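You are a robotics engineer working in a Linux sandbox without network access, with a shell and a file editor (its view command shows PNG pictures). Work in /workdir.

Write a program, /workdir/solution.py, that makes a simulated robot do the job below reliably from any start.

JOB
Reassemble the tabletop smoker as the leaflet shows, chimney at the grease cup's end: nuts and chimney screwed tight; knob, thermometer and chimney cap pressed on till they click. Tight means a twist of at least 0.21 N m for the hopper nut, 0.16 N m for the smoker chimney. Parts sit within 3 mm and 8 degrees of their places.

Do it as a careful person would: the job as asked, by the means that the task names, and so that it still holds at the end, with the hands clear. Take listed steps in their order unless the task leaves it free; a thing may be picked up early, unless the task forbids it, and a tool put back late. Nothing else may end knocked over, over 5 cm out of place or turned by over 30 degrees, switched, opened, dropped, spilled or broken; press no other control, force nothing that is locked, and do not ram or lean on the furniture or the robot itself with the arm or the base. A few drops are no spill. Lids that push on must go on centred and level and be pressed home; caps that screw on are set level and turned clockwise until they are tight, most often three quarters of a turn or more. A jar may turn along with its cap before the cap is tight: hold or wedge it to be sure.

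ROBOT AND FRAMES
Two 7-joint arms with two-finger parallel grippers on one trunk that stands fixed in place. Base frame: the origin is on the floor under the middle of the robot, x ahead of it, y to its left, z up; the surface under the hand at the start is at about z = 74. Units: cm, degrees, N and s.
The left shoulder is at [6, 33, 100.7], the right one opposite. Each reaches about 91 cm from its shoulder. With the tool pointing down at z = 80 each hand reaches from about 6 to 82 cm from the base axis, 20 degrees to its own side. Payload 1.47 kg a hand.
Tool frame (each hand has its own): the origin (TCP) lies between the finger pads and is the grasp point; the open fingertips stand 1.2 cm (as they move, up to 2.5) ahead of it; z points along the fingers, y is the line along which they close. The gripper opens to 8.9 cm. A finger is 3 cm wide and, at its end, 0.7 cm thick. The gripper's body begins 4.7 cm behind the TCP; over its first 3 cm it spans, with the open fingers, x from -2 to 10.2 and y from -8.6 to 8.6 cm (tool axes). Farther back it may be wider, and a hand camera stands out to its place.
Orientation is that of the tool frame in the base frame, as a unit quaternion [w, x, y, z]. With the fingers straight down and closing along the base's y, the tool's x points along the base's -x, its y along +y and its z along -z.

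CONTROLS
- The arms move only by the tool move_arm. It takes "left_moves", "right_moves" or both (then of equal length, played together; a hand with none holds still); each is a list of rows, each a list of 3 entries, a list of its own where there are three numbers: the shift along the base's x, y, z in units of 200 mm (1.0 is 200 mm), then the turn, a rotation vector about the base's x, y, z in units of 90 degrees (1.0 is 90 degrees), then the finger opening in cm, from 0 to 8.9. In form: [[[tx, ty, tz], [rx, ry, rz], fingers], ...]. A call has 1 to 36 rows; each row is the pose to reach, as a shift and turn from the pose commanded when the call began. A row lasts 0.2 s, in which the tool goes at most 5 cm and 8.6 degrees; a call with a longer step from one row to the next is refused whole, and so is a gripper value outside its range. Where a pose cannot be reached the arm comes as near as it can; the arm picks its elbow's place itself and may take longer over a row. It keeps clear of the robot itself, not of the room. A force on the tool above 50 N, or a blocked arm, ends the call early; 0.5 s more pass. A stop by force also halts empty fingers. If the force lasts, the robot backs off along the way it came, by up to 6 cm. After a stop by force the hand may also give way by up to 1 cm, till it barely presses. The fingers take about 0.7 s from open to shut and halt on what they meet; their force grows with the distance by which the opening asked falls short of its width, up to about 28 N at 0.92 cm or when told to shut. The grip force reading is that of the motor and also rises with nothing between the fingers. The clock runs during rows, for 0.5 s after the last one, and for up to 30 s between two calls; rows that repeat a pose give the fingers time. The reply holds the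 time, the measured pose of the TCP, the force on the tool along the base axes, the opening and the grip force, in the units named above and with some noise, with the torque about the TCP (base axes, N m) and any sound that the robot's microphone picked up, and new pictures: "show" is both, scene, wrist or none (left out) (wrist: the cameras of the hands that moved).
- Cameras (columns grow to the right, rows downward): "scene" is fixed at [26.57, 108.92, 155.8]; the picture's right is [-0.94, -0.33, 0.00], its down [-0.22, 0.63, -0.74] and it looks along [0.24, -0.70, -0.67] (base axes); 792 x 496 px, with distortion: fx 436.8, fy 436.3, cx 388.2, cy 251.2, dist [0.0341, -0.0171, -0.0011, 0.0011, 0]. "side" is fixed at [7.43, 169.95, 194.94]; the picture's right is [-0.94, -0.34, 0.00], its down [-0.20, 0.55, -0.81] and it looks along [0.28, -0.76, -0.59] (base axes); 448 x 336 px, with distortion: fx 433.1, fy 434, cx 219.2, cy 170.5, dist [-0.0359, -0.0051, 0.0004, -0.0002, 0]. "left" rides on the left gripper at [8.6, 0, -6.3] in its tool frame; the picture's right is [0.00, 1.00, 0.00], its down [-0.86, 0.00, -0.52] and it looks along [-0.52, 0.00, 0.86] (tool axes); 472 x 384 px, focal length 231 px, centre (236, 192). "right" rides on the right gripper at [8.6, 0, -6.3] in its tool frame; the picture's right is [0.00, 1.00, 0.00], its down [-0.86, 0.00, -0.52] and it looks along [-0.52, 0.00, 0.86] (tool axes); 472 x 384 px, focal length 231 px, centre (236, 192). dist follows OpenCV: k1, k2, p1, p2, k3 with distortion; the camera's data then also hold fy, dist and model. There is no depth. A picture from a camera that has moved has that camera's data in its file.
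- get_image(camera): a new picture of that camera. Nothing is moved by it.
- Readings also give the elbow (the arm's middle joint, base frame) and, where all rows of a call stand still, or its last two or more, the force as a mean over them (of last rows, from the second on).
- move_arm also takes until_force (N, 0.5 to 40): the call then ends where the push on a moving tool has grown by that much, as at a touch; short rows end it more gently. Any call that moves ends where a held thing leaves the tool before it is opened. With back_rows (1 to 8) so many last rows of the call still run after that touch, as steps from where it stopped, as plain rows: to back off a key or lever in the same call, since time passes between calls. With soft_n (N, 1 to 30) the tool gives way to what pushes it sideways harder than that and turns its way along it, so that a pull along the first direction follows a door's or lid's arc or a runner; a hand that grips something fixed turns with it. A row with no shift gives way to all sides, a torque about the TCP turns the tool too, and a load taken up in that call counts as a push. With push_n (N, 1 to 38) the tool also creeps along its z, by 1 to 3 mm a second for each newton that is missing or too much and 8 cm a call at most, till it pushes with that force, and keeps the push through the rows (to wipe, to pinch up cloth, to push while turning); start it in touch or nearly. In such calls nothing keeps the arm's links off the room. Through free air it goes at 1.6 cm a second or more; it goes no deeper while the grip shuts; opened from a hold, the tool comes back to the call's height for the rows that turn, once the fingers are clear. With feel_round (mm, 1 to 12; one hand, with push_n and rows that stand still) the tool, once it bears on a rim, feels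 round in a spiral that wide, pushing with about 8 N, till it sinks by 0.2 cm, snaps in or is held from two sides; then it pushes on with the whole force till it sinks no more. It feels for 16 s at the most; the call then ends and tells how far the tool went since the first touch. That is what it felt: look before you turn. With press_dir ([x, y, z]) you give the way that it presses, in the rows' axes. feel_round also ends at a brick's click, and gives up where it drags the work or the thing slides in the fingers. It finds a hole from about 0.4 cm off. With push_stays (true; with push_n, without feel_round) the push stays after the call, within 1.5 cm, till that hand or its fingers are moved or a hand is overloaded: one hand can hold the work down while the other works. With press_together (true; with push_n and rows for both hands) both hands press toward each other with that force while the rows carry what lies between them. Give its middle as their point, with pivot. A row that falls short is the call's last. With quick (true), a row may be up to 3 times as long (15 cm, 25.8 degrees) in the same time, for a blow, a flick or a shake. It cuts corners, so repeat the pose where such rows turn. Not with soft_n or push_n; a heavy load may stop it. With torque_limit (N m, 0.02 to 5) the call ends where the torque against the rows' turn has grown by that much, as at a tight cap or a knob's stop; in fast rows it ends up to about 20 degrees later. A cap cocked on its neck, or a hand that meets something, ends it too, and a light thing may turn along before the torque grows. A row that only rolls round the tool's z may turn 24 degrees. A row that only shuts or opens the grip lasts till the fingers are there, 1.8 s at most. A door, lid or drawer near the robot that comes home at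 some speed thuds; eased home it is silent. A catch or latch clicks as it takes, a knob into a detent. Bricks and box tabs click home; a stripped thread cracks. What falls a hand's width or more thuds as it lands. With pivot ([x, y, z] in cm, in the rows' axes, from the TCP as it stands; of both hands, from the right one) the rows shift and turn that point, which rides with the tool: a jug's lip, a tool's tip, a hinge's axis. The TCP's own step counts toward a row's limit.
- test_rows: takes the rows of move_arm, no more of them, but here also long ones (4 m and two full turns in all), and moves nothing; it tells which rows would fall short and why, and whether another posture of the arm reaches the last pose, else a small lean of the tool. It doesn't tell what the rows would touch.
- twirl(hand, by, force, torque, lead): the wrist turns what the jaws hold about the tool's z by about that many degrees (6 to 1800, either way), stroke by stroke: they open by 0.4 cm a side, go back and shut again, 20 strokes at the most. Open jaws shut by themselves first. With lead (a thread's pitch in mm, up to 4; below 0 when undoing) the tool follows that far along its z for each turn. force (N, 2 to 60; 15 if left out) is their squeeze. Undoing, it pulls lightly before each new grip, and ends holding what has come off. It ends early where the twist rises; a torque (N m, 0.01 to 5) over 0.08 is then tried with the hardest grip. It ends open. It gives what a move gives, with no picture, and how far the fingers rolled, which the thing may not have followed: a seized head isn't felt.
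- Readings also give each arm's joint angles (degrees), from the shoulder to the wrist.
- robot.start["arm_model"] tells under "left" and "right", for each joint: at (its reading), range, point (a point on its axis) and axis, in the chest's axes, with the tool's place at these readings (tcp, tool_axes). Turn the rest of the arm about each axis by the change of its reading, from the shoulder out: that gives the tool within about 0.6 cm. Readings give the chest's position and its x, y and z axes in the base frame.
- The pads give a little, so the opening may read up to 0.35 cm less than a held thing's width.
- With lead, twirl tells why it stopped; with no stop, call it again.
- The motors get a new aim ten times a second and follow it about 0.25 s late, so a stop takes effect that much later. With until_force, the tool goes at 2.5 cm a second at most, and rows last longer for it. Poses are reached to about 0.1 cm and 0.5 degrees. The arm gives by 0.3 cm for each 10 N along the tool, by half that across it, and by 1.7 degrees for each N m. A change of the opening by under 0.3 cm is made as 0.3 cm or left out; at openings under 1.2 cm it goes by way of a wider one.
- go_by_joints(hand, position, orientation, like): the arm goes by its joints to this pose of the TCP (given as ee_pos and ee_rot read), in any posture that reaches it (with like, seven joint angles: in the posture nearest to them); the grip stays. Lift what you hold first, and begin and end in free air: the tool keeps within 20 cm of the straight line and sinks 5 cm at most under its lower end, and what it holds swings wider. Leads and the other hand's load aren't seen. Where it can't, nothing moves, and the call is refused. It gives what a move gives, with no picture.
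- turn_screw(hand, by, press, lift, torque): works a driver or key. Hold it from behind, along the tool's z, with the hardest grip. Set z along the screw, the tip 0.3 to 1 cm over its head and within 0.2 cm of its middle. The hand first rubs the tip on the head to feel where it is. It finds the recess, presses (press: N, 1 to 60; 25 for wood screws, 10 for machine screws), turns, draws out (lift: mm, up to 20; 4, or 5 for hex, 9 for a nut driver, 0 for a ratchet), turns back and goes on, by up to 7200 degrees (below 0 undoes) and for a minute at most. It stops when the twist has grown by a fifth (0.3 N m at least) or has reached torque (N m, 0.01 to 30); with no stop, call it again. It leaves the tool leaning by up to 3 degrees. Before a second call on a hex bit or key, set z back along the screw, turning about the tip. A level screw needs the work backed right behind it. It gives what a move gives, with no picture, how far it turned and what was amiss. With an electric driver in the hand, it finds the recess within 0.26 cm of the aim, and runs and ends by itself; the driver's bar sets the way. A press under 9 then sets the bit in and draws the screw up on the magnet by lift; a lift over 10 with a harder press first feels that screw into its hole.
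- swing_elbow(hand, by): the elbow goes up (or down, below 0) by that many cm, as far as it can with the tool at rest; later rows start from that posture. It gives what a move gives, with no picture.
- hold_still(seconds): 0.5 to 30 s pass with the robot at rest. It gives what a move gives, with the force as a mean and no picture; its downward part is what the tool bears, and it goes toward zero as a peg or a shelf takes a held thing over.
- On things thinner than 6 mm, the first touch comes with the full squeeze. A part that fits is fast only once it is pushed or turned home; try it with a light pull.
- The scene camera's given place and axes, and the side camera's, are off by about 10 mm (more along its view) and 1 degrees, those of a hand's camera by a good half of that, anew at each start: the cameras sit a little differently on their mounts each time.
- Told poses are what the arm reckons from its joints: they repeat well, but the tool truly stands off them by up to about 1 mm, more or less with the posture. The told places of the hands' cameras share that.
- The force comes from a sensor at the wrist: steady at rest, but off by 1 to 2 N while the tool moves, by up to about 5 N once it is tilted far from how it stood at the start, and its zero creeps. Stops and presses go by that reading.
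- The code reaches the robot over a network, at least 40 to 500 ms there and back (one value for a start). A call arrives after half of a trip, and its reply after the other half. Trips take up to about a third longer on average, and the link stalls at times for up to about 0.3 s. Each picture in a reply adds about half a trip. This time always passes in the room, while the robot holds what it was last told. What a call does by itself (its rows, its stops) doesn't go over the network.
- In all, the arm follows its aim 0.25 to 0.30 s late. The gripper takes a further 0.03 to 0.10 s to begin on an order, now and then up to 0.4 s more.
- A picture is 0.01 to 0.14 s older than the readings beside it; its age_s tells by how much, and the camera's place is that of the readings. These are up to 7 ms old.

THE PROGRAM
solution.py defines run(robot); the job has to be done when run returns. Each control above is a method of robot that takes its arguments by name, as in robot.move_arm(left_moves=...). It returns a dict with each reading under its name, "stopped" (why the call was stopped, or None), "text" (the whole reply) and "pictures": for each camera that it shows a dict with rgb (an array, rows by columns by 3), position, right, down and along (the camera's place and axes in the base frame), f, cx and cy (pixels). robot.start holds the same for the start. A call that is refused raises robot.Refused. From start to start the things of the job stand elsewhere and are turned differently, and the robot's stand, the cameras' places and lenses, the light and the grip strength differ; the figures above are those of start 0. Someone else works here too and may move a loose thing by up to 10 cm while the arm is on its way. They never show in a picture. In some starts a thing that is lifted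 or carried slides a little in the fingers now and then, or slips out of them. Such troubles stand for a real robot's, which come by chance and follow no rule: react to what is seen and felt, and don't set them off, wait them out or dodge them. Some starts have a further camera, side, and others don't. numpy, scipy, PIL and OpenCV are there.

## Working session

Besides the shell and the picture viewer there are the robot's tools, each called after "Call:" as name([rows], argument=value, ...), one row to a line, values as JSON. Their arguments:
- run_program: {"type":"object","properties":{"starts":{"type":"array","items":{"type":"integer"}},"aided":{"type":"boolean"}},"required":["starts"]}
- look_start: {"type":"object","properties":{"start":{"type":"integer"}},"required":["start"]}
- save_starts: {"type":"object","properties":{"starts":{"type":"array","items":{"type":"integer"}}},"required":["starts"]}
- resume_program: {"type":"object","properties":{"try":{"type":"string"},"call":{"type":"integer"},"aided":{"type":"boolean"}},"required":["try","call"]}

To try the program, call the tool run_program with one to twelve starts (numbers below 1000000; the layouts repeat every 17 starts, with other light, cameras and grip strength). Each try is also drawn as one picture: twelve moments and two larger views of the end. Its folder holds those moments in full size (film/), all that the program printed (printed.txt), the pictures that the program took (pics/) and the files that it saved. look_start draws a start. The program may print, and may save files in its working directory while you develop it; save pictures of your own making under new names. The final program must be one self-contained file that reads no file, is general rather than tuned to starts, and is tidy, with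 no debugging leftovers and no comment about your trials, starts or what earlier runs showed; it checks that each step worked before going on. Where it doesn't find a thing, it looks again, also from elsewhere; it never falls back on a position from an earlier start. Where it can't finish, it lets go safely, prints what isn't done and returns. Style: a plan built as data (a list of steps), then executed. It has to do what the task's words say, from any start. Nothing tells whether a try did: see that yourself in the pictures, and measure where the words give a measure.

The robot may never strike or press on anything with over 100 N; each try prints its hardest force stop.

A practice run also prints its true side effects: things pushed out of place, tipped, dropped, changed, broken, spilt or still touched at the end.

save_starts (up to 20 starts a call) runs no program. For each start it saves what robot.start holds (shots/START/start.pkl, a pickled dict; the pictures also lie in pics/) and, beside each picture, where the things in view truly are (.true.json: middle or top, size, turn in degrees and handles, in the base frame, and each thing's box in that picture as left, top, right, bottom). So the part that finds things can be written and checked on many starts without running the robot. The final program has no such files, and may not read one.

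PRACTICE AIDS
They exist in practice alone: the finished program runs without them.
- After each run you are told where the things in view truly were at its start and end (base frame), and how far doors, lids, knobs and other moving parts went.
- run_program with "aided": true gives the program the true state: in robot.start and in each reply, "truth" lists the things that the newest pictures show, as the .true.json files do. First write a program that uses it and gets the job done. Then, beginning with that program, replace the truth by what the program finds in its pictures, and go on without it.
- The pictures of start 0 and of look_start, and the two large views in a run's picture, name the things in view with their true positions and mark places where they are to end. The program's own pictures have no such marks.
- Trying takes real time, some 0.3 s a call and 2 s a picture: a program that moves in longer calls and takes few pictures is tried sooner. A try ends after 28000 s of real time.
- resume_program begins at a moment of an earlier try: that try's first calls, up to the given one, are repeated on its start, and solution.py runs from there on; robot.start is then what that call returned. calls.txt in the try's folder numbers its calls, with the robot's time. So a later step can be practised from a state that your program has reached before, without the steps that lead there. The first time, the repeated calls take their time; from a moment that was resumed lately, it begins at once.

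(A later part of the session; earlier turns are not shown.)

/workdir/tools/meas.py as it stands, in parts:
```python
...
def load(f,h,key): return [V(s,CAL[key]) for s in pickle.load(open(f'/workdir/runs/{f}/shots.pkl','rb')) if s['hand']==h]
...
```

View /workdir/v/a.png

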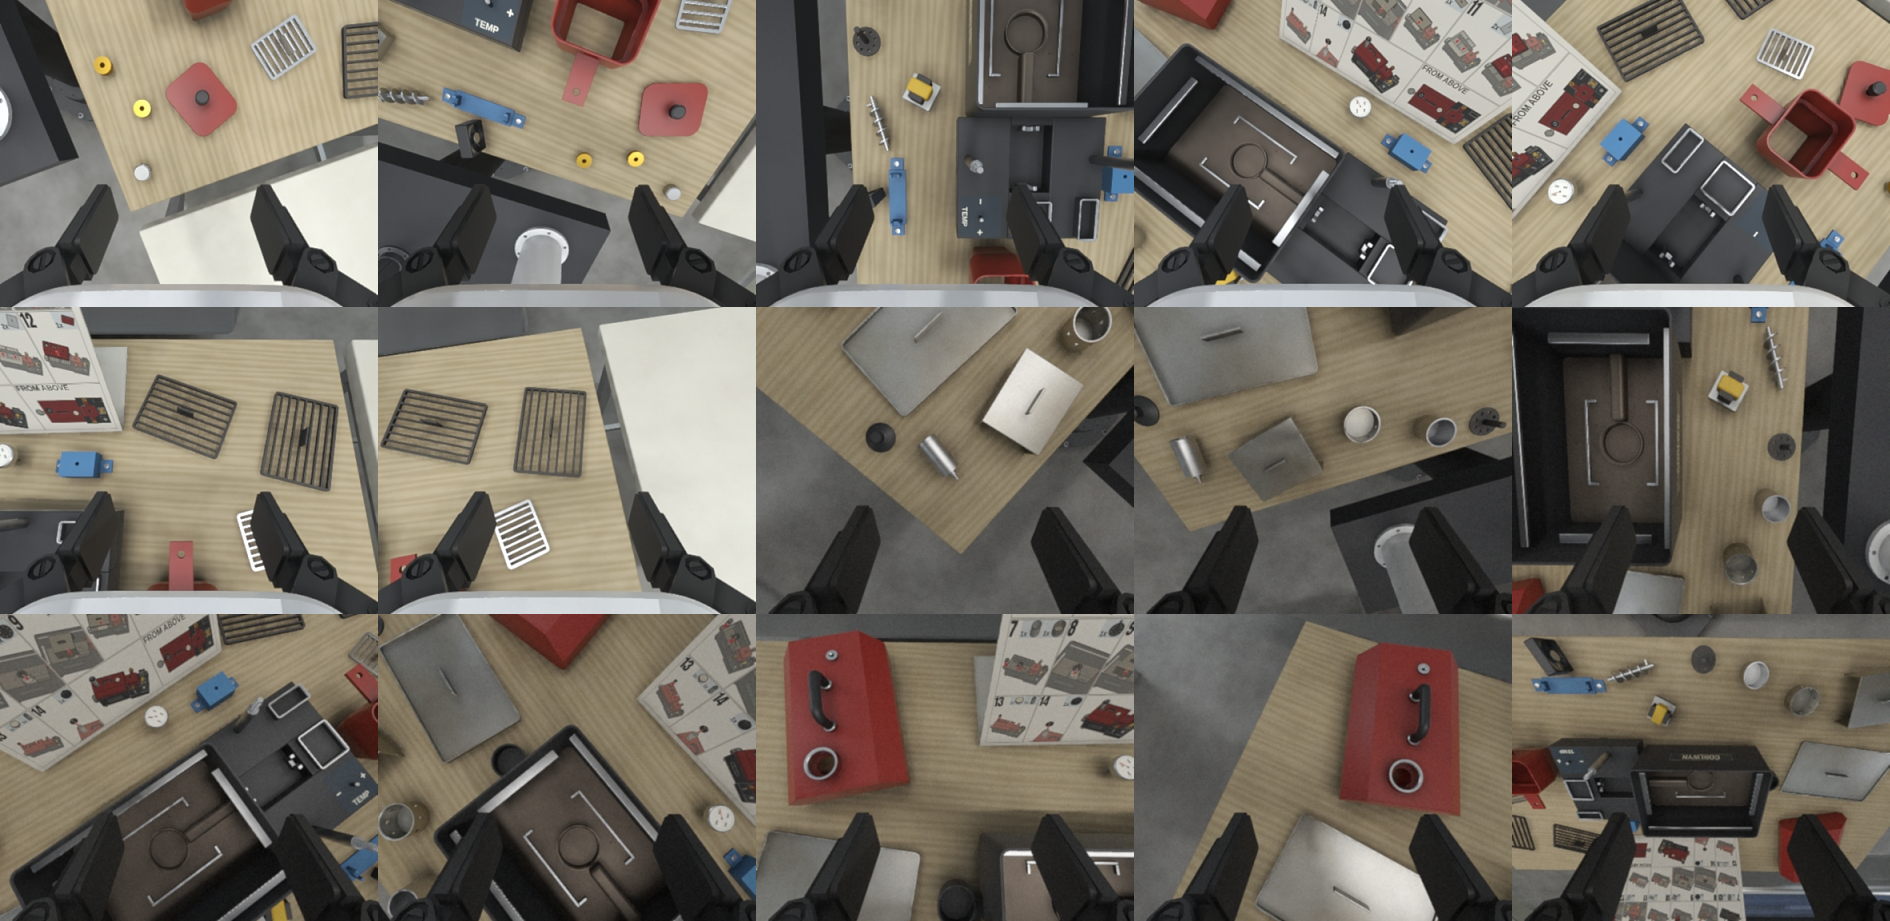

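Call:
run_program(starts=[5,6,7,8,9,10,11,12,13,14,15,16])

```text
start 5: the program ran to its end; ended at 43 s after 16 calls; force stops 0; side effects: none; picture: runs/010_start5/film.png
truly, at the start (base frame, cm): pellet auger middle [31.6, -7.5, 75.5], turned 57.0 degrees; auger motor middle [33.6, 9.4, 76.3], turned -74.0 degrees; draft fan middle [26.1, 7.0, 76.8], turned 100.0 degrees; small pellet hopper middle [42.9, -21.8, 78.5], turned -86.0 degrees; hopper guard middle [53.0, -41.8, 75.2], turned -84.0 degrees; hopper cover middle [30.7, -38.1, 75.5], turned 129.0 degrees; fire pot middle [27.5, 34.6, 75.8], turned -51.0 degrees; burn plate middle [22.9, 17.4, 76.0], turned -90.0 degrees; heat baffle middle [28.3, 50.7, 77.1], turned -90.0 degrees; small drip pan middle [47.9, 57.4, 74.9], turned -92.0 degrees; half grate middle [66.3, -23.3, 75.2], turned -101.0 degrees; half grate middle [75.1, -42.8, 75.2], turned -59.0 degrees; grease cup middle [33.4, 24.1, 76.4], turned -88.0 degrees; smoker hood middle [74.5, 57.9, 79.5], turned 47.0 degrees; control knob middle [43.0, -33.8, 74.9], turned -142.0 degrees; hopper nut middle [22.6, -11.5, 74.7], turned 174.0 degrees
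truly, at the end (base frame, cm): pellet auger middle [31.6, -7.5, 75.5], turned 57.0 degrees; auger motor middle [33.6, 9.4, 76.3], turned -74.0 degrees; draft fan middle [26.1, 7.0, 76.8], turned 100.0 degrees; small pellet hopper middle [42.9, -21.8, 78.5], turned -86.0 degrees; hopper guard middle [53.0, -41.8, 75.2], turned -84.0 degrees; hopper cover middle [30.7, -38.1, 75.5], turned 129.0 degrees; fire pot middle [27.5, 34.6, 75.8], turned -51.0 degrees; burn plate middle [22.9, 17.4, 76.0], turned -90.0 degrees; heat baffle middle [28.3, 50.7, 77.1], turned -90.0 degrees; small drip pan middle [47.9, 57.4, 74.9], turned -92.0 degrees; half grate middle [66.3, -23.3, 75.2], turned -101.0 degrees; half grate middle [75.1, -42.8, 75.2], turned -59.0 degrees; grease cup middle [33.4, 24.1, 76.4], turned -88.0 degrees; smoker hood middle [74.5, 57.9, 79.5], turned 47.0 degrees; control knob middle [43.0, -33.8, 74.9], turned -142.0 degrees; hopper nut middle [22.6, -11.5, 74.7], turned 174.0 degrees
True [38.5, -37.5, -72.9, 125.3, -10.3, 72.3, -95.4]
True [14.4, -46.7, -6.0, 153.8, -2.9, 61.6, -9.1]
True [49.8, -14.2, -21.8, 135.0, 23.8, 47.8, -76.4]
True [48.8, 7.7, -15.4, 122.3, 14.0, 11.3, -13.8]
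True [71.8, 19.1, -41.9, 104.9, -27.5, 58.4, 96.2]
True [31.2, 7.9, -27.4, 129.9, -8.2, 0.0, 13.4]
True [-13.7, 7.6, 1.3, 127.0, 37.3, 2.8, -39.0]
True [10.5, 5.1, -71.3, 114.8, 30.0, 75.9, -121.8]
True [-6.8, -43.8, -10.3, 151.5, -0.9, 62.6, -34.7]
True [29.8, -21.4, -19.9, 139.7, 22.3, 57.3, -90.9]
True [30.3, 0.7, -3.2, 129.5, 25.3, 12.2, -30.9]
True [31.8, 7.2, -5.3, 114.9, -42.7, 56.7, 100.3]
True [1.7, 6.7, -1.7, 130.1, -8.3, 0.3, 8.5]
True [-25.3, 11.8, 4.0, 123.4, 12.9, 1.7, -14.5]
real 55 cpu 0

start 6: the program ran to its end; ended at 42 s after 16 calls; force stops 0; side effects: none; picture: runs/010_start6/film.png
truly, at the start (base frame, cm): pellet auger middle [33.7, -6.9, 75.2], turned -22.0 degrees; auger motor middle [38.1, 3.1, 76.3], turned -70.0 degrees; draft fan middle [39.4, 17.3, 76.8], turned 111.0 degrees; small pellet hopper middle [48.2, -30.9, 78.5], turned -95.0 degrees; hopper guard middle [52.8, -50.5, 75.2], turned -81.0 degrees; hopper cover middle [41.0, -46.7, 75.5], turned -92.0 degrees; fire pot middle [36.7, 28.3, 75.8], turned -61.0 degrees; burn plate middle [28.2, 11.5, 76.0], turned -24.0 degrees; heat baffle middle [35.5, 40.1, 77.1], turned -89.0 degrees; small drip pan middle [53.4, 44.7, 74.9], turned -87.0 degrees; half grate middle [71.2, -32.5, 75.2], turned -90.0 degrees; half grate middle [72.0, -50.7, 75.2], turned 124.0 degrees; grease cup middle [35.0, 10.5, 76.4], turned -90.0 degrees; smoker hood middle [79.6, 51.3, 79.5], turned 160.0 degrees; control knob middle [35.5, -56.3, 74.9], turned 10.0 degrees; hopper nut middle [30.1, -43.5, 74.7], turned -88.0 degrees
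truly, at the end (base frame, cm): pellet auger middle [33.7, -6.9, 75.2], turned -22.0 degrees; auger motor middle [38.1, 3.1, 76.3], turned -70.0 degrees; draft fan middle [39.4, 17.3, 76.8], turned 111.0 degrees; small pellet hopper middle [48.2, -30.9, 78.5], turned -95.0 degrees; hopper guard middle [52.8, -50.5, 75.2], turned -81.0 degrees; hopper cover middle [41.0, -46.7, 75.5], turned -92.0 degrees; fire pot middle [36.7, 28.3, 75.8], turned -61.0 degrees; burn plate middle [28.2, 11.5, 76.0], turned -24.0 degrees; heat baffle middle [35.5, 40.1, 77.1], turned -89.0 degrees; small drip pan middle [53.4, 44.7, 74.9], turned -87.0 degrees; half grate middle [71.2, -32.5, 75.2], turned -90.0 degrees; half grate middle [72.0, -50.7, 75.2], turned 124.0 degrees; grease cup middle [35.0, 10.5, 76.4], turned -90.0 degrees; smoker hood middle [79.6, 51.3, 79.5], turned 160.0 degrees; control knob middle [35.5, -56.3, 74.9], turned 10.0 degrees; hopper nut middle [30.1, -43.5, 74.7], turned -88.0 degrees
True [36.1, -33.3, -71.9, 125.5, -6.3, 71.7, -98.8]
True [11.5, -46.8, -3.6, 154.0, -0.6, 61.5, -11.3]
True [45.7, -13.9, -18.1, 135.0, 25.6, 48.3, -78.1]
True [45.0, 7.6, -11.6, 122.5, 12.3, 11.0, -12.3]
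True [67.8, 18.0, -36.9, 104.8, -29.8, 59.3, 98.1]
True [30.7, 7.9, -27.3, 129.6, -11.3, 0.2, 16.3]
True [-14.0, 7.7, 1.6, 127.3, 35.2, 2.3, -37.1]
True [-14.0, 2.2, -45.6, 115.2, 27.3, 74.4, -120.0]
True [-17.1, -43.3, -1.6, 151.6, 6.4, 62.8, -40.9]
True [14.7, -20.0, -6.1, 139.2, 27.8, 59.6, -95.0]
True [15.6, 0.6, 11.5, 129.6, 25.0, 12.2, -30.7]
True [18.6, 7.3, 8.6, 114.6, -44.4, 57.8, 101.4]
True [-9.3, 6.9, 8.4, 130.0, -14.7, 0.2, 13.3]
True [-33.0, 11.8, 10.8, 123.8, 3.6, 1.5, -6.8]
real 53 cpu 0

start 7: the program ran to its end; ended at 48 s after 16 calls; force stops 0; side effects: none; picture: runs/010_start7/film.png
truly, at the start (base frame, cm): pellet auger middle [33.5, -13.5, 76.0], turned -90.0 degrees; auger motor middle [35.9, 2.6, 76.3], turned -43.0 degrees; draft fan middle [39.0, 32.4, 76.8], turned -19.0 degrees; small pellet hopper middle [49.7, -26.6, 78.5], turned -97.0 degrees; hopper guard middle [56.9, -51.1, 75.2], turned -135.0 degrees; hopper cover middle [44.4, -42.7, 75.5], turned -89.0 degrees; fire pot middle [29.5, 28.8, 75.8], turned 48.0 degrees; burn plate middle [39.9, -13.6, 76.0], turned 95.0 degrees; heat baffle middle [34.9, 42.0, 77.1], turned -91.0 degrees; small drip pan middle [54.6, 52.7, 74.9], turned -88.0 degrees; half grate middle [76.3, -28.2, 75.2], turned -97.0 degrees; half grate middle [82.4, -47.7, 75.2], turned -19.0 degrees; grease cup middle [37.4, 15.7, 76.4], turned 157.0 degrees; smoker hood middle [80.1, 47.9, 79.5], turned -177.0 degrees; control knob middle [38.1, -52.5, 74.9], turned -78.0 degrees; hopper nut middle [29.8, -22.3, 74.7], turned 133.0 degrees
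truly, at the end (base frame, cm): pellet auger middle [33.5, -13.5, 76.0], turned -90.0 degrees; auger motor middle [35.9, 2.6, 76.3], turned -43.0 degrees; draft fan middle [39.0, 32.4, 76.8], turned -19.0 degrees; small pellet hopper middle [49.7, -26.6, 78.5], turned -97.0 degrees; hopper guard middle [56.9, -51.1, 75.2], turned -135.0 degrees; hopper cover middle [44.4, -42.7, 75.5], turned -89.0 degrees; fire pot middle [29.5, 28.8, 75.8], turned 48.0 degrees; burn plate middle [39.9, -13.6, 76.0], turned 95.0 degrees; heat baffle middle [34.9, 42.0, 77.1], turned -91.0 degrees; small drip pan middle [54.6, 52.7, 74.9], turned -88.0 degrees; half grate middle [76.3, -28.2, 75.2], turned -97.0 degrees; half grate middle [82.4, -47.7, 75.2], turned -19.0 degrees; grease cup middle [37.4, 15.7, 76.4], turned 157.0 degrees; smoker hood middle [80.1, 47.9, 79.5], turned -177.0 degrees; control knob middle [38.1, -52.5, 74.9], turned -78.0 degrees; hopper nut middle [29.8, -22.3, 74.7], turned 133.0 degrees
True [33.7, -30.0, -70.9, 125.6, -2.8, 71.4, -102.1]
True [9.7, -46.4, -2.1, 153.7, 0.8, 61.6, -12.1]
True [43.2, -13.6, -15.7, 134.9, 26.5, 48.7, -78.6]
True [43.1, 7.5, -9.8, 122.4, 10.5, 10.9, -10.7]
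True [64.5, 17.3, -33.2, 104.8, -31.2, 59.7, 98.7]
True [27.2, 7.6, -23.7, 129.6, -11.3, 0.5, 16.1]
True [-15.9, 7.6, 3.5, 127.3, 35.5, 2.5, -37.6]
True [40.5, -37.2, -85.0, 116.2, -11.6, 69.3, -88.3]
True [6.5, -46.4, -21.1, 151.3, -10.6, 63.5, -25.7]
True [50.2, -26.1, -38.1, 140.2, 11.8, 54.7, -82.1]
True [50.9, 0.8, -23.7, 129.6, 25.9, 11.8, -31.3]
True [51.1, 7.9, -25.6, 115.0, -39.8, 55.2, 98.6]
True [13.5, 7.0, -12.2, 130.3, 2.3, -0.1, -0.4]
True [-15.2, 11.9, -5.2, 122.8, 23.7, 2.1, -22.9]
real 54 cpu 0

start 8: the program ran to its end; ended at 42 s after 16 calls; force stops 0; side effects: none; picture: runs/010_start8/film.png
truly, at the start (base frame, cm): pellet auger middle [35.1, -10.7, 75.5], turned 175.0 degrees; auger motor middle [37.8, 1.0, 76.3], turned -56.0 degrees; draft fan middle [44.6, -17.4, 76.8], turned -11.0 degrees; small pellet hopper middle [53.5, -27.0, 78.5], turned -90.0 degrees; hopper guard middle [61.6, -40.8, 75.2], turned 89.0 degrees; hopper cover middle [49.4, -41.5, 75.5], turned -65.0 degrees; fire pot middle [40.8, 29.8, 75.8], turned 94.0 degrees; burn plate middle [31.3, 14.6, 76.0], turned 71.0 degrees; heat baffle middle [39.1, 44.0, 77.1], turned 14.0 degrees; small drip pan middle [57.7, 50.3, 74.9], turned -82.0 degrees; half grate middle [77.6, -26.7, 75.2], turned -94.0 degrees; half grate middle [80.1, -46.0, 75.2], turned -40.0 degrees; grease cup middle [39.7, 20.6, 76.4], turned -107.0 degrees; smoker hood middle [84.2, 49.8, 79.5], turned -173.0 degrees; control knob middle [50.0, -55.4, 74.9], turned -96.0 degrees; hopper nut middle [35.1, -27.0, 74.7], turned -42.0 degrees
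truly, at the end (base frame, cm): pellet auger middle [35.1, -10.7, 75.5], turned 175.0 degrees; auger motor middle [37.8, 1.0, 76.3], turned -56.0 degrees; draft fan middle [44.6, -17.4, 76.8], turned -11.0 degrees; small pellet hopper middle [53.5, -27.0, 78.5], turned -90.0 degrees; hopper guard middle [61.6, -40.8, 75.2], turned 89.0 degrees; hopper cover middle [49.4, -41.5, 75.5], turned -65.0 degrees; fire pot middle [40.8, 29.8, 75.8], turned 94.0 degrees; burn plate middle [31.3, 14.6, 76.0], turned 71.0 degrees; heat baffle middle [39.1, 44.0, 77.1], turned 14.0 degrees; small drip pan middle [57.7, 50.3, 74.9], turned -82.0 degrees; half grate middle [77.6, -26.7, 75.2], turned -94.0 degrees; half grate middle [80.1, -46.0, 75.2], turned -40.0 degrees; grease cup middle [39.7, 20.6, 76.4], turned -107.0 degrees; smoker hood middle [84.2, 49.8, 79.5], turned -173.0 degrees; control knob middle [50.0, -55.4, 74.9], turned -96.0 degrees; hopper nut middle [35.1, -27.0, 74.7], turned -42.0 degrees
True [34.3, -31.1, -71.1, 125.7, -4.0, 71.3, -100.8]
True [10.2, -46.5, -2.6, 153.7, 0.5, 61.8, -11.9]
True [43.8, -13.8, -16.1, 135.0, 25.9, 48.3, -78.0]
True [43.4, 7.5, -10.1, 122.4, 11.2, 11.2, -11.3]
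True [65.2, 17.3, -34.0, 105.0, -31.0, 59.4, 98.7]
True [27.7, 7.6, -24.3, 129.6, -11.6, 0.6, 16.5]
True [-15.8, 7.6, 3.3, 127.2, 35.1, 2.8, -37.1]
True [4.9, 3.9, -65.2, 114.9, 29.0, 75.4, -121.0]
True [-8.8, -43.6, -8.6, 151.5, 0.7, 62.5, -35.7]
True [27.0, -21.0, -17.1, 139.6, 23.2, 57.5, -91.4]
True [27.8, 0.6, -0.6, 129.7, 25.7, 11.8, -31.3]
True [29.7, 7.5, -3.1, 114.4, -42.6, 57.3, 100.5]
True [-0.6, 6.7, 0.5, 130.3, -8.7, -0.3, 8.7]
True [-27.1, 11.8, 5.7, 123.5, 11.3, 1.6, -13.2]
real 54 cpu 0

start 9: the program ran to its end; ended at 42 s after 16 calls; force stops 0; side effects: none; picture: runs/010_start9/film.png
truly, at the start (base frame, cm): pellet auger middle [33.5, -13.5, 76.0], turned -90.0 degrees; auger motor middle [34.4, 1.3, 76.3], turned 59.0 degrees; draft fan middle [39.9, -8.1, 76.8], turned 138.0 degrees; small pellet hopper middle [51.0, -28.3, 78.5], turned -81.0 degrees; hopper guard middle [59.9, -47.4, 75.2], turned -78.0 degrees; hopper cover middle [39.3, -49.0, 75.5], turned 129.0 degrees; fire pot middle [32.2, 30.9, 75.8], turned -96.0 degrees; burn plate middle [35.9, 20.6, 76.0], turned -124.0 degrees; heat baffle middle [33.7, 43.3, 77.1], turned -91.0 degrees; small drip pan middle [50.4, 48.3, 74.9], turned -91.0 degrees; half grate middle [78.7, -25.4, 75.2], turned -95.0 degrees; half grate middle [76.6, -42.4, 75.2], turned -86.0 degrees; grease cup middle [33.2, 11.5, 76.4], turned 71.0 degrees; smoker hood middle [75.9, 57.0, 79.5], turned 116.0 degrees; control knob middle [28.2, -35.4, 74.9], turned -50.0 degrees; hopper nut middle [29.1, -28.7, 74.7], turned -58.0 degrees
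truly, at the end (base frame, cm): pellet auger middle [33.5, -13.5, 76.0], turned -90.0 degrees; auger motor middle [34.4, 1.3, 76.3], turned 59.0 degrees; draft fan middle [39.9, -8.1, 76.8], turned 138.0 degrees; small pellet hopper middle [51.0, -28.3, 78.5], turned -81.0 degrees; hopper guard middle [59.9, -47.4, 75.2], turned -78.0 degrees; hopper cover middle [39.3, -49.0, 75.5], turned 129.0 degrees; fire pot middle [32.2, 30.9, 75.8], turned -96.0 degrees; burn plate middle [35.9, 20.6, 76.0], turned -124.0 degrees; heat baffle middle [33.7, 43.3, 77.1], turned -91.0 degrees; small drip pan middle [50.4, 48.3, 74.9], turned -91.0 degrees; half grate middle [78.7, -25.4, 75.2], turned -95.0 degrees; half grate middle [76.6, -42.4, 75.2], turned -86.0 degrees; grease cup middle [33.2, 11.5, 76.4], turned 71.0 degrees; smoker hood middle [75.9, 57.0, 79.5], turned 116.0 degrees; control knob middle [28.2, -35.4, 74.9], turned -50.0 degrees; hopper nut middle [29.1, -28.7, 74.7], turned -58.0 degrees
True [41.5, -44.6, -73.2, 125.2, -17.0, 73.8, -89.3]
True [19.3, -47.1, -10.1, 153.7, -6.4, 62.1, -6.1]
True [57.1, -15.2, -28.8, 135.2, 21.2, 47.1, -74.7]
True [55.6, 8.1, -22.2, 121.9, 17.5, 12.0, -16.2]
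True [82.5, 23.1, -54.8, 105.7, -20.8, 56.1, 92.0]
True [35.8, 8.3, -31.5, 129.9, -3.9, 0.0, 10.0]
True [-9.0, 7.8, -3.2, 126.6, 40.0, 3.2, -41.4]
True [-7.4, 2.6, -52.3, 115.1, 27.7, 74.5, -119.9]
True [-13.7, -43.0, -4.6, 151.5, 4.1, 62.6, -38.8]
True [20.7, -20.3, -11.5, 139.4, 25.6, 58.4, -93.2]
True [21.5, 0.7, 5.6, 129.7, 24.7, 11.7, -30.4]
True [24.0, 7.4, 3.0, 114.5, -43.7, 57.7, 101.1]
True [-4.4, 6.8, 3.9, 130.0, -11.9, 0.3, 11.2]
True [-29.8, 11.9, 8.0, 123.5, 7.8, 1.5, -10.5]
real 55 cpu 0

start 10: the program ran to its end; ended at 49 s after 16 calls; force stops 0; side effects: none; picture: runs/010_start10/film.png
truly, at the start (base frame, cm): pellet auger middle [32.6, -7.6, 75.6], turned -31.0 degrees; auger motor middle [38.4, 10.6, 76.3], turned 163.0 degrees; draft fan middle [36.8, 3.2, 76.8], turned -135.0 degrees; small pellet hopper middle [47.8, -23.7, 78.5], turned -90.0 degrees; hopper guard middle [54.8, -37.1, 75.2], turned -89.0 degrees; hopper cover middle [44.0, -36.7, 75.5], turned -93.0 degrees; fire pot middle [37.2, 37.7, 75.8], turned 65.0 degrees; burn plate middle [30.6, 29.5, 76.0], turned -4.0 degrees; heat baffle middle [34.0, 51.2, 77.1], turned -84.0 degrees; small drip pan middle [50.3, 56.2, 74.9], turned -95.0 degrees; half grate middle [74.4, -26.4, 75.2], turned -89.0 degrees; half grate middle [71.8, -46.1, 75.2], turned -133.0 degrees; grease cup middle [37.8, 20.5, 76.4], turned -114.0 degrees; smoker hood middle [78.0, 53.6, 79.5], turned 10.0 degrees; control knob middle [31.9, -42.2, 74.9], turned 60.0 degrees; hopper nut middle [32.2, -20.5, 74.7], turned -155.0 degrees
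truly, at the end (base frame, cm): pellet auger middle [32.6, -7.6, 75.6], turned -31.0 degrees; auger motor middle [38.4, 10.6, 76.3], turned 163.0 degrees; draft fan middle [36.8, 3.2, 76.8], turned -135.0 degrees; small pellet hopper middle [47.8, -23.7, 78.5], turned -90.0 degrees; hopper guard middle [54.8, -37.1, 75.2], turned -89.0 degrees; hopper cover middle [44.0, -36.7, 75.5], turned -93.0 degrees; fire pot middle [37.2, 37.7, 75.8], turned 65.0 degrees; burn plate middle [30.6, 29.5, 76.0], turned -4.0 degrees; heat baffle middle [34.0, 51.2, 77.1], turned -84.0 degrees; small drip pan middle [50.3, 56.2, 74.9], turned -95.0 degrees; half grate middle [74.4, -26.4, 75.2], turned -89.0 degrees; half grate middle [71.8, -46.1, 75.2], turned -133.0 degrees; grease cup middle [37.8, 20.5, 76.4], turned -114.0 degrees; smoker hood middle [78.0, 53.6, 79.5], turned 10.0 degrees; control knob middle [31.9, -42.2, 74.9], turned 60.0 degrees; hopper nut middle [32.2, -20.5, 74.7], turned -155.0 degrees
True [39.9, -40.2, -73.2, 125.2, -12.9, 72.9, -93.0]
True [16.2, -47.0, -7.4, 153.9, -4.3, 61.7, -7.6]
True [52.5, -14.7, -24.4, 135.2, 23.0, 47.5, -75.9]
True [51.5, 7.9, -18.1, 122.0, 15.1, 11.8, -14.2]
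True [77.1, 20.6, -48.1, 105.4, -24.7, 57.2, 94.8]
True [31.9, 8.0, -27.7, 129.8, -4.7, 0.1, 10.5]
True [-11.6, 7.7, -0.5, 126.9, 39.4, 2.4, -40.9]
True [39.6, -25.8, -88.7, 116.2, 0.2, 68.5, -98.1]
True [0.5, -45.0, -16.3, 151.5, -6.2, 62.9, -29.5]
True [40.1, -23.1, -29.2, 140.0, 17.9, 55.9, -87.2]
True [40.5, 0.6, -13.3, 129.6, 26.0, 12.0, -31.4]
True [41.3, 7.4, -15.3, 115.0, -41.2, 55.9, 99.5]
True [8.0, 6.8, -7.1, 130.5, -0.9, -0.4, 2.4]
True [-19.4, 11.8, -1.2, 123.1, 19.3, 1.9, -19.7]
real 63 cpu 0

start 11: the program ran to its end; ended at 44 s after 17 calls; force stops 0; side effects: none; picture: runs/010_start11/film.png
truly, at the start (base frame, cm): pellet auger middle [32.4, -9.7, 75.2], turned 70.0 degrees; auger motor middle [43.2, -0.8, 76.3], turned 93.0 degrees; draft fan middle [31.6, 4.4, 76.8], turned -104.0 degrees; small pellet hopper middle [52.8, -30.3, 78.5], turned -91.0 degrees; hopper guard middle [61.1, -54.5, 75.2], turned -68.0 degrees; hopper cover middle [46.9, -50.5, 75.5], turned -86.0 degrees; fire pot middle [39.3, 25.9, 75.8], turned 160.0 degrees; burn plate middle [37.8, 16.6, 76.0], turned 62.0 degrees; heat baffle middle [36.9, 39.5, 77.1], turned -91.0 degrees; small drip pan middle [58.0, 43.2, 74.9], turned -90.0 degrees; half grate middle [74.8, -34.8, 75.2], turned -88.0 degrees; half grate middle [80.7, -51.1, 75.2], turned -92.0 degrees; grease cup middle [39.8, 7.3, 76.4], turned -14.0 degrees; smoker hood middle [83.5, 50.5, 79.5], turned -55.0 degrees; control knob middle [43.5, -11.4, 74.9], turned 123.0 degrees; hopper nut middle [37.7, -30.0, 74.7], turned -130.0 degrees
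truly, at the end (base frame, cm): pellet auger middle [32.4, -9.7, 75.2], turned 70.0 degrees; auger motor middle [43.2, -0.8, 76.3], turned 93.0 degrees; draft fan middle [31.6, 4.4, 76.8], turned -104.0 degrees; small pellet hopper middle [52.8, -30.3, 78.5], turned -91.0 degrees; hopper guard middle [61.1, -54.5, 75.2], turned -68.0 degrees; hopper cover middle [46.9, -50.5, 75.5], turned -86.0 degrees; fire pot middle [39.3, 25.9, 75.8], turned 160.0 degrees; burn plate middle [37.8, 16.6, 76.0], turned 62.0 degrees; heat baffle middle [36.9, 39.5, 77.1], turned -91.0 degrees; small drip pan middle [58.0, 43.2, 74.9], turned -90.0 degrees; half grate middle [74.8, -34.8, 75.2], turned -88.0 degrees; half grate middle [80.7, -51.1, 75.2], turned -92.0 degrees; grease cup middle [39.8, 7.3, 76.4], turned -14.0 degrees; smoker hood middle [83.5, 50.5, 79.5], turned -55.0 degrees; control knob middle [43.5, -11.4, 74.9], turned 123.0 degrees; hopper nut middle [37.7, -30.0, 74.7], turned -130.0 degrees
True [-27.3, -7.6, -18.9, 124.6, 21.6, 75.8, -123.6]
True [-26.1, -51.9, 26.0, 152.2, 27.2, 68.4, -35.8]
True [-4.4, -14.6, 28.7, 133.5, 38.8, 54.7, -87.4]
True [0.8, 8.7, 31.7, 122.6, -10.0, 10.7, 4.9]
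True [22.7, 15.4, 14.1, 103.6, -44.2, 66.3, 106.5]
True [-5.1, 7.4, 6.2, 127.5, -36.7, 2.4, 36.9]
True [-52.4, 9.2, 36.7, 129.5, 3.1, 0.1, -11.3]
True [-6.4, 2.5, -53.1, 115.2, 27.6, 74.5, -119.9]
True [-13.3, -43.3, -4.7, 151.5, 3.8, 62.7, -38.3]
True [21.3, -20.2, -11.9, 139.2, 25.3, 58.5, -93.0]
True [22.0, 0.8, 5.1, 129.4, 24.8, 12.2, -30.4]
True [24.7, 7.3, 2.3, 114.5, -43.5, 57.4, 100.9]
True [-4.0, 6.9, 3.4, 130.0, -12.1, 0.0, 11.4]
True [-29.9, 11.8, 8.1, 123.6, 7.8, 1.6, -10.4]
real 54 cpu 0

start 12: the program ran to its end; ended at 45 s after 16 calls; force stops 0; side effects: none; picture: runs/010_start12/film.png
truly, at the start (base frame, cm): pellet auger middle [43.8, 12.9, 75.2], turned -98.0 degrees; auger motor middle [53.2, 13.4, 76.3], turned -154.0 degrees; draft fan middle [53.0, 5.5, 76.8], turned -103.0 degrees; small pellet hopper middle [65.6, -21.9, 78.5], turned -90.0 degrees; hopper guard middle [74.2, -40.5, 75.2], turned -69.0 degrees; hopper cover middle [58.0, -42.0, 75.5], turned 103.0 degrees; fire pot middle [54.1, 34.7, 75.8], turned -72.0 degrees; burn plate middle [44.4, 33.2, 76.0], turned 1.0 degrees; heat baffle middle [60.7, 74.9, 77.1], turned -178.0 degrees; small drip pan middle [62.2, 54.9, 74.9], turned -94.0 degrees; half grate middle [90.1, -22.0, 75.2], turned -90.0 degrees; half grate middle [91.3, -41.1, 75.2], turned 70.0 degrees; grease cup middle [52.6, 26.7, 76.4], turned -109.0 degrees; smoker hood middle [89.1, 57.4, 79.5], turned -74.0 degrees; control knob middle [45.2, -42.4, 74.9], turned -119.0 degrees; hopper nut middle [46.0, -23.4, 74.7], turned 144.0 degrees
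truly, at the end (base frame, cm): pellet auger middle [43.8, 12.9, 75.2], turned -98.0 degrees; auger motor middle [53.2, 13.4, 76.3], turned -154.0 degrees; draft fan middle [53.0, 5.5, 76.8], turned -103.0 degrees; small pellet hopper middle [65.6, -21.9, 78.5], turned -90.0 degrees; hopper guard middle [74.2, -40.5, 75.2], turned -69.0 degrees; hopper cover middle [58.0, -42.0, 75.5], turned 103.0 degrees; fire pot middle [54.1, 34.7, 75.8], turned -72.0 degrees; burn plate middle [44.4, 33.2, 76.0], turned 1.0 degrees; heat baffle middle [60.7, 74.9, 77.1], turned -178.0 degrees; small drip pan middle [62.2, 54.9, 74.9], turned -94.0 degrees; half grate middle [90.1, -22.0, 75.2], turned -90.0 degrees; half grate middle [91.3, -41.1, 75.2], turned 70.0 degrees; grease cup middle [52.6, 26.7, 76.4], turned -109.0 degrees; smoker hood middle [89.1, 57.4, 79.5], turned -74.0 degrees; control knob middle [45.2, -42.4, 74.9], turned -119.0 degrees; hopper nut middle [46.0, -23.4, 74.7], turned 144.0 degrees
True [11.3, -13.4, -54.6, 125.2, 14.1, 73.2, -116.8]
True [-1.1, -46.8, 6.6, 153.7, 9.1, 62.3, -19.7]
True [28.4, -13.1, -1.8, 134.5, 30.2, 50.2, -81.3]
True [29.5, 7.5, 3.5, 122.4, 4.7, 11.0, -6.6]
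True [47.0, 15.3, -13.3, 104.3, -37.4, 62.4, 102.3]
True [16.4, 7.5, -14.3, 129.1, -22.2, 0.5, 25.1]
True [-28.5, 7.7, 15.6, 128.1, 27.9, 1.3, -31.5]
True [39.0, -27.3, -87.4, 116.6, -1.3, 68.1, -97.0]
True [1.6, -45.1, -17.1, 151.2, -7.0, 63.2, -28.9]
True [41.3, -23.7, -30.1, 140.2, 16.6, 55.5, -86.1]
True [41.7, 0.6, -14.6, 129.7, 24.3, 11.9, -29.9]
True [42.1, 7.3, -16.2, 115.1, -41.1, 55.7, 99.2]
True [7.8, 6.8, -6.7, 130.3, 1.1, -0.1, 0.3]
True [-18.4, 11.8, -2.2, 123.0, 20.3, 2.1, -20.5]
real 55 cpu 0

start 13: the program ran to its end; ended at 46 s after 16 calls; force stops 0; side effects: none; picture: runs/010_start13/film.png
truly, at the start (base frame, cm): pellet auger middle [26.1, -14.3, 75.7], turned 174.0 degrees; auger motor middle [25.2, 9.0, 76.3], turned -98.0 degrees; draft fan middle [23.0, 21.3, 76.8], turned 58.0 degrees; small pellet hopper middle [42.0, -23.0, 78.5], turned -90.0 degrees; hopper guard middle [54.6, -38.1, 75.2], turned -167.0 degrees; hopper cover middle [39.2, -41.0, 75.5], turned -113.0 degrees; fire pot middle [22.7, 39.1, 75.8], turned 163.0 degrees; burn plate middle [28.9, 28.9, 76.0], turned 102.0 degrees; heat baffle middle [28.6, 54.1, 77.1], turned -78.0 degrees; small drip pan middle [46.4, 58.7, 74.9], turned -95.0 degrees; half grate middle [71.3, -20.5, 75.2], turned -180.0 degrees; half grate middle [75.4, -42.2, 75.2], turned 173.0 degrees; grease cup middle [34.1, 12.9, 76.4], turned -88.0 degrees; smoker hood middle [77.9, 56.6, 79.5], turned 37.0 degrees; control knob middle [28.4, -48.3, 74.9], turned -49.0 degrees; hopper nut middle [23.8, -21.3, 74.7], turned 166.0 degrees
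truly, at the end (base frame, cm): pellet auger middle [26.1, -14.3, 75.7], turned 174.0 degrees; auger motor middle [25.2, 9.0, 76.3], turned -98.0 degrees; draft fan middle [23.0, 21.3, 76.8], turned 58.0 degrees; small pellet hopper middle [42.0, -23.0, 78.5], turned -90.0 degrees; hopper guard middle [54.6, -38.1, 75.2], turned -167.0 degrees; hopper cover middle [39.2, -41.0, 75.5], turned -113.0 degrees; fire pot middle [22.7, 39.1, 75.8], turned 163.0 degrees; burn plate middle [28.9, 28.9, 76.0], turned 102.0 degrees; heat baffle middle [28.6, 54.1, 77.1], turned -78.0 degrees; small drip pan middle [46.4, 58.7, 74.9], turned -95.0 degrees; half grate middle [71.3, -20.5, 75.2], turned -180.0 degrees; half grate middle [75.4, -42.2, 75.2], turned 173.0 degrees; grease cup middle [34.1, 12.9, 76.4], turned -88.0 degrees; smoker hood middle [77.9, 56.6, 79.5], turned 37.0 degrees; control knob middle [28.4, -48.3, 74.9], turned -49.0 degrees; hopper nut middle [23.8, -21.3, 74.7], turned 166.0 degrees
True [39.3, -39.6, -73.1, 125.2, -12.1, 72.8, -93.8]
True [15.4, -46.9, -6.7, 153.9, -3.6, 61.8, -8.3]
True [51.2, -14.3, -23.3, 135.0, 23.8, 47.9, -76.8]
True [50.2, 7.9, -16.8, 122.2, 14.8, 11.4, -14.2]
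True [74.8, 19.6, -45.3, 105.5, -26.2, 57.6, 95.5]
True [32.8, 8.0, -28.9, 129.9, -7.1, 0.1, 13.0]
True [-12.7, 7.6, 0.3, 127.1, 37.4, 2.8, -39.1]
True [40.7, -39.9, -84.2, 116.1, -14.3, 69.8, -86.5]
True [8.8, -47.2, -22.9, 151.3, -12.6, 63.9, -24.3]
True [53.4, -27.0, -40.9, 140.1, 9.7, 54.5, -80.2]
True [54.2, 0.6, -27.0, 129.7, 26.3, 12.1, -31.7]
True [54.0, 8.2, -28.7, 114.9, -38.7, 55.1, 97.7]
True [15.3, 7.0, -13.8, 130.3, 4.9, -0.2, -2.5]
True [-12.2, 11.9, -8.0, 122.7, 24.9, 2.5, -23.7]
real 57 cpu 0

start 14: the program ran to its end; ended at 46 s after 16 calls; force stops 0; side effects: none; picture: runs/010_start14/film.png
truly, at the start (base frame, cm): pellet auger middle [27.8, -6.7, 75.2], turned -11.0 degrees; auger motor middle [29.0, 2.9, 76.3], turned -84.0 degrees; draft fan middle [25.3, 11.2, 76.8], turned 27.0 degrees; small pellet hopper middle [38.8, -34.5, 78.5], turned -92.0 degrees; hopper guard middle [49.4, -54.4, 75.2], turned -90.0 degrees; hopper cover middle [35.1, -48.4, 75.5], turned 14.0 degrees; fire pot middle [31.0, 30.6, 75.8], turned -99.0 degrees; burn plate middle [24.8, 21.8, 76.0], turned 10.0 degrees; heat baffle middle [28.1, 45.9, 77.1], turned -114.0 degrees; small drip pan middle [46.4, 45.0, 74.9], turned -82.0 degrees; half grate middle [61.0, -34.0, 75.2], turned -92.0 degrees; half grate middle [70.6, -51.8, 75.2], turned 118.0 degrees; grease cup middle [32.2, 11.5, 76.4], turned 0.0 degrees; smoker hood middle [73.9, 48.9, 79.5], turned -134.0 degrees; control knob middle [33.7, -20.8, 74.9], turned 121.0 degrees; hopper nut middle [23.8, -26.9, 74.7], turned -131.0 degrees
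truly, at the end (base frame, cm): pellet auger middle [27.8, -6.7, 75.2], turned -11.0 degrees; auger motor middle [29.0, 2.9, 76.3], turned -84.0 degrees; draft fan middle [25.3, 11.2, 76.8], turned 27.0 degrees; small pellet hopper middle [38.8, -34.5, 78.5], turned -92.0 degrees; hopper guard middle [49.4, -54.4, 75.2], turned -90.0 degrees; hopper cover middle [35.1, -48.4, 75.5], turned 14.0 degrees; fire pot middle [31.0, 30.6, 75.8], turned -99.0 degrees; burn plate middle [24.8, 21.8, 76.0], turned 10.0 degrees; heat baffle middle [28.1, 45.9, 77.1], turned -114.0 degrees; small drip pan middle [46.4, 45.0, 74.9], turned -82.0 degrees; half grate middle [61.0, -34.0, 75.2], turned -92.0 degrees; half grate middle [70.6, -51.8, 75.2], turned 118.0 degrees; grease cup middle [32.2, 11.5, 76.4], turned 0.0 degrees; smoker hood middle [73.9, 48.9, 79.5], turned -134.0 degrees; control knob middle [33.7, -20.8, 74.9], turned 121.0 degrees; hopper nut middle [23.8, -26.9, 74.7], turned -131.0 degrees
True [36.6, -33.8, -72.3, 125.3, -6.7, 72.0, -98.6]
True [11.6, -46.5, -3.8, 153.7, -0.6, 61.8, -11.0]
True [45.8, -13.9, -18.2, 135.0, 25.5, 48.3, -77.9]
True [45.0, 7.5, -11.6, 122.5, 11.9, 11.0, -12.1]
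True [67.7, 17.9, -36.8, 104.9, -29.8, 59.1, 97.7]
True [29.1, 7.7, -25.6, 129.6, -10.5, 0.6, 15.5]
True [-14.6, 7.6, 2.1, 127.3, 35.8, 2.6, -37.9]
True [40.5, -13.2, -94.2, 115.9, 13.1, 69.8, -108.5]
True [-3.1, -44.3, -13.3, 151.5, -3.4, 62.5, -32.2]
True [34.9, -21.8, -24.5, 139.6, 20.3, 56.7, -89.2]
True [35.2, 0.7, -8.0, 129.5, 25.5, 12.2, -31.0]
True [36.2, 7.4, -9.9, 114.7, -41.8, 56.5, 99.8]
True [4.3, 6.7, -3.9, 130.5, -3.7, -0.4, 4.3]
True [-22.1, 11.8, 1.0, 123.3, 16.2, 1.8, -17.1]
real 61 cpu 0

start 15: the program ran to its end; ended at 40 s after 16 calls; force stops 0; side effects: none; picture: runs/010_start15/film.png
truly, at the start (base frame, cm): pellet auger middle [32.3, -19.9, 75.6], turned -133.0 degrees; auger motor middle [36.4, 18.9, 76.3], turned 64.0 degrees; draft fan middle [39.7, 2.6, 76.8], turned 171.0 degrees; small pellet hopper middle [50.1, -30.7, 78.5], turned -91.0 degrees; hopper guard middle [54.4, -47.9, 75.2], turned -87.0 degrees; hopper cover middle [38.8, -47.1, 75.5], turned 145.0 degrees; fire pot middle [37.2, 33.4, 75.8], turned 25.0 degrees; burn plate middle [39.0, -5.3, 76.0], turned 128.0 degrees; heat baffle middle [39.3, 48.9, 77.1], turned -89.0 degrees; small drip pan middle [59.0, 54.8, 74.9], turned -90.0 degrees; half grate middle [72.6, -37.0, 75.2], turned -104.0 degrees; half grate middle [76.0, -55.4, 75.2], turned 87.0 degrees; grease cup middle [31.6, 4.5, 76.4], turned 29.0 degrees; smoker hood middle [84.4, 42.5, 79.5], turned -60.0 degrees; control knob middle [31.9, -58.1, 74.9], turned -118.0 degrees; hopper nut middle [29.1, -31.0, 74.7], turned 100.0 degrees
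truly, at the end (base frame, cm): pellet auger middle [32.3, -19.9, 75.6], turned -133.0 degrees; auger motor middle [36.4, 18.9, 76.3], turned 64.0 degrees; draft fan middle [39.7, 2.6, 76.8], turned 171.0 degrees; small pellet hopper middle [50.1, -30.7, 78.5], turned -91.0 degrees; hopper guard middle [54.4, -47.9, 75.2], turned -87.0 degrees; hopper cover middle [38.8, -47.1, 75.5], turned 145.0 degrees; fire pot middle [37.2, 33.4, 75.8], turned 25.0 degrees; burn plate middle [39.0, -5.3, 76.0], turned 128.0 degrees; heat baffle middle [39.3, 48.9, 77.1], turned -89.0 degrees; small drip pan middle [59.0, 54.8, 74.9], turned -90.0 degrees; half grate middle [72.6, -37.0, 75.2], turned -104.0 degrees; half grate middle [76.0, -55.4, 75.2], turned 87.0 degrees; grease cup middle [31.6, 4.5, 76.4], turned 29.0 degrees; smoker hood middle [84.4, 42.5, 79.5], turned -60.0 degrees; control knob middle [31.9, -58.1, 74.9], turned -118.0 degrees; hopper nut middle [29.1, -31.0, 74.7], turned 100.0 degrees
True [42.7, -47.4, -73.3, 124.9, -19.3, 74.8, -87.3]
True [21.8, -47.3, -12.2, 153.5, -8.2, 62.4, -4.4]
True [61.1, -15.7, -32.5, 135.1, 19.9, 47.2, -73.4]
True [59.2, 8.3, -25.8, 121.8, 18.3, 12.2, -16.6]
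True [87.4, 26.3, -61.2, 105.9, -15.6, 55.0, 88.7]
True [36.5, 8.4, -31.8, 129.8, -0.9, 0.0, 7.6]
True [-7.1, 7.7, -5.2, 126.8, 39.6, 3.1, -40.7]
True [-32.5, 1.9, -26.5, 115.0, 26.3, 74.2, -118.7]
True [-29.5, -43.5, 8.3, 151.1, 14.8, 64.3, -48.7]
True [-0.5, -19.8, 7.6, 138.6, 32.9, 62.0, -99.1]
True [0.0, 0.8, 27.1, 129.7, 23.4, 11.5, -29.3]
True [5.4, 8.0, 22.6, 114.2, -46.4, 59.2, 102.6]
True [-20.4, 7.5, 18.2, 129.4, -25.6, 0.2, 22.3]
True [-46.7, 13.0, 22.6, 123.4, -14.5, 1.6, 7.8]
real 57 cpu 0

start 16: the program ran to its end; ended at 51 s after 17 calls; force stops 0; side effects: none; picture: runs/010_start16/film.png
truly, at the start (base frame, cm): pellet auger middle [43.5, -23.5, 76.0], turned -90.0 degrees; auger motor middle [43.5, -9.8, 76.3], turned -39.0 degrees; draft fan middle [40.0, 15.3, 76.8], turned -155.0 degrees; small pellet hopper middle [59.9, -38.7, 78.5], turned -89.0 degrees; hopper guard middle [67.4, -55.2, 75.2], turned -68.0 degrees; hopper cover middle [51.0, -55.5, 75.5], turned -171.0 degrees; fire pot middle [48.6, 22.0, 75.8], turned 24.0 degrees; burn plate middle [39.1, 3.7, 76.0], turned 169.0 degrees; heat baffle middle [43.8, 36.0, 77.1], turned -91.0 degrees; small drip pan middle [60.0, 41.0, 74.9], turned -90.0 degrees; half grate middle [92.8, -38.1, 75.2], turned -118.0 degrees; half grate middle [86.5, -58.6, 75.2], turned 110.0 degrees; grease cup middle [48.0, 12.6, 76.4], turned -42.0 degrees; smoker hood middle [87.3, 45.1, 79.5], turned 39.0 degrees; control knob middle [38.3, -61.1, 74.9], turned 37.0 degrees; hopper nut middle [42.3, -36.3, 74.7], turned -78.0 degrees
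truly, at the end (base frame, cm): pellet auger middle [43.5, -23.5, 76.0], turned -90.0 degrees; auger motor middle [43.5, -9.8, 76.3], turned -39.0 degrees; draft fan middle [40.0, 15.3, 76.8], turned -155.0 degrees; small pellet hopper middle [59.9, -38.7, 78.5], turned -89.0 degrees; hopper guard middle [67.4, -55.2, 75.2], turned -68.0 degrees; hopper cover middle [51.0, -55.5, 75.5], turned -171.0 degrees; fire pot middle [48.6, 22.0, 75.8], turned 24.0 degrees; burn plate middle [39.1, 3.7, 76.0], turned 169.0 degrees; heat baffle middle [43.8, 36.0, 77.1], turned -91.0 degrees; small drip pan middle [60.0, 41.0, 74.9], turned -90.0 degrees; half grate middle [92.8, -38.1, 75.2], turned -118.0 degrees; half grate middle [86.5, -58.6, 75.2], turned 110.0 degrees; grease cup middle [48.0, 12.6, 76.4], turned -42.0 degrees; smoker hood middle [87.3, 45.1, 79.5], turned 39.0 degrees; control knob middle [38.3, -61.1, 74.9], turned 37.0 degrees; hopper nut middle [42.3, -36.3, 74.7], turned -78.0 degrees
True [-40.3, -7.5, -6.5, 124.7, 23.0, 76.1, -124.9]
True [-36.5, -56.2, 32.6, 151.4, 34.8, 73.0, -43.2]
True [-19.0, -17.3, 41.6, 132.8, 43.3, 57.8, -90.8]
True [-13.2, 10.7, 45.5, 122.0, -20.1, 11.9, 12.4]
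True [12.5, 16.6, 25.8, 103.2, -47.4, 68.4, 108.1]
True [-16.7, 7.9, 17.7, 126.9, -40.5, 3.4, 39.3]
True [-61.1, 10.4, 44.0, 129.2, -7.8, 0.6, -2.6]
True [-4.1, 3.1, -55.9, 115.0, 28.3, 74.9, -120.5]
True [-11.5, -43.3, -6.4, 151.5, 2.5, 62.7, -37.6]
True [23.5, -20.5, -14.1, 139.5, 24.9, 58.1, -92.5]
True [24.2, 0.7, 3.0, 129.6, 24.9, 12.0, -30.4]
True [26.5, 7.3, 0.4, 114.7, -43.3, 57.3, 101.1]
True [-3.0, 6.9, 2.6, 130.2, -10.4, -0.2, 10.1]
True [-31.8, 11.9, 9.7, 123.7, 4.3, 1.5, -7.4]
real 67 cpu 0
```

```bash
cd /workdir && cat > tools/logs.py <<'E'
import pickle, cv2, glob, json, numpy as np
def read(path):
    out=[]
    with open(path if path.endswith('.pkl') else path+'/log.pkl','rb') as f:
        while True:
            try: n,k,d=pickle.load(f)
            except (EOFError,pickle.UnpicklingError): break
            out.append((n,k,d))
    return out
def decode(d):
    d=dict(d); d['pictures']={c:{**p,'rgb':cv2.imdecode(p['rgb'],1)} for c,p in d['pictures'].items()}; return d
def survey(s):
    return glob.glob(f'/workdir/runs/009_start{s}') + glob.glob(f'/workdir/runs/01[01]_start{s}')
def truth(s):
    out={}
    for f in glob.glob(f'/workdir/shots/{s%17}/**/*.true.json',recursive=True):
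        t=json.load(open(f))
        for o in (t if isinstance(t,list) else t.get('things',t)): out[(o['name'],tuple(o.get('middle',o.get('top'))))]=o
    return list(out.values())
E
ls shots/1 shots/1/*; head -c 600 $(ls shots/1/*/*.true.json shots/1/*.true.json 2>/dev/null| head -1); python - <<'E'
from tools.logs import *
L=read(survey(5)[0]); d=L[0][2]; print(d.keys()); print(d['arm_model']['left']); print({k:v for k,v in d['pictures']['left'].items() if k!='rgb'})
E
free -m; nproc
```

```text
shots/1/start.pkl

shots/1:
pics
start.pkl

shots/1/pics:
000_left.json
000_left.png
000_left.true.json
000_right.json
000_right.png
000_right.true.json
000_scene.json
000_scene.png
000_scene.true.json
000_side.json
000_side.png
000_side.true.json
{"time_s": 0.0, "things": [{"name": "pellet auger", "centre": [30.9, 0.1, 75.2], "size": [9.9, 2.5, 2.5], "yaw": 106.0, "tilt": 0, "foot_top_z": [74.0, 76.5], "box": [119, 57, 178, 87]}, {"name": "auger motor", "centre": [38.3, 5.4, 76.3], "size": [4.6, 5.0, 4.6], "yaw": -118.0, "tilt": 0, "foot_top_z": [74.0, 78.6], "box": [169, 101, 205, 141]}, {"name": "draft fan", "centre": [28.5, -13.4, 76.8], "size": [5.6, 2.0, 5.6], "yaw": -159.0, "tilt": 0, "foot_top_z": [74.0, 79.6], "box": [14, 29, 78, 78]}, {"name": "small pellet hopper", "centre": [51.1, -27.5, 78.5], "size": [11.0, 21.6, 9.1], "yadict_keys(['stopped', 'text', 'time_s', 'left_ee_pos', 'left_ee_rot', 'left_wrist_force', 'left_wrist_torque', 'left_opening', 'left_gripper_force', 'left_joint angles', 'left_elbow', 'right_ee_pos', 'right_ee_rot', 'right_wrist_force', 'right_wrist_torque', 'right_opening', 'right_gripper_force', 'right_joint angles', 'right_elbow', 'chest position', 'chest axes', 'pictures', 'arm_model'])
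{'at': [45.77, -25.13, -11.56, 118.87, -4.88, 85.81, -144.37], 'range': [[-175.0, 175.0], [-116.0, 118.0], [-175.0, 175.0], [-3.0, 181.0], [-175.0, 175.0], [-95.0, 178.0], [-175.0, 175.0]], 'point': [[6.0, 33.0, 0.0], [6.0, 33.0, 0.0], [-2.68, 41.92, 26.53], [1.32, 39.31, 28.71], [29.93, 19.62, 33.92], [29.93, 19.62, 33.92], [36.11, 15.19, 24.22]], 'axis': [[0.0, 0.0, -1.0], [0.7165, 0.6975, 0.0], [0.2962, -0.3043, -0.9054], [0.5755, 0.8134, -0.0851], [-0.8106, 0.5811, 0.0728], [0.5826, 0.8128, -0.0003], [-0.0001, 0.0005, 1.0]], 'slides': [False, False, False, False, False, False, False], 'tcp': [36.11, 15.18, 9.24], 'tool_axes': [[-1.0, 0.0001, -0.0001], [0.0001, 1.0, -0.0005], [0.0001, -0.0005, -1.0]]}
{'position': array([ 27.5 ,  15.25, 116.22]), 'right': array([ 0.002 ,  1.    , -0.0014]), 'down': array([ 0.8557, -0.001 ,  0.5175]), 'along': array([ 0.5175, -0.0022, -0.8557]), 'f': 231.3, 'cx': 236.0, 'cy': 192.0, 'age_s': 0.026}
               total        used        free      shared  buff/cache   available
Mem:            3984         301        3699          13         202        3683
Swap:              0           0           0
2
```

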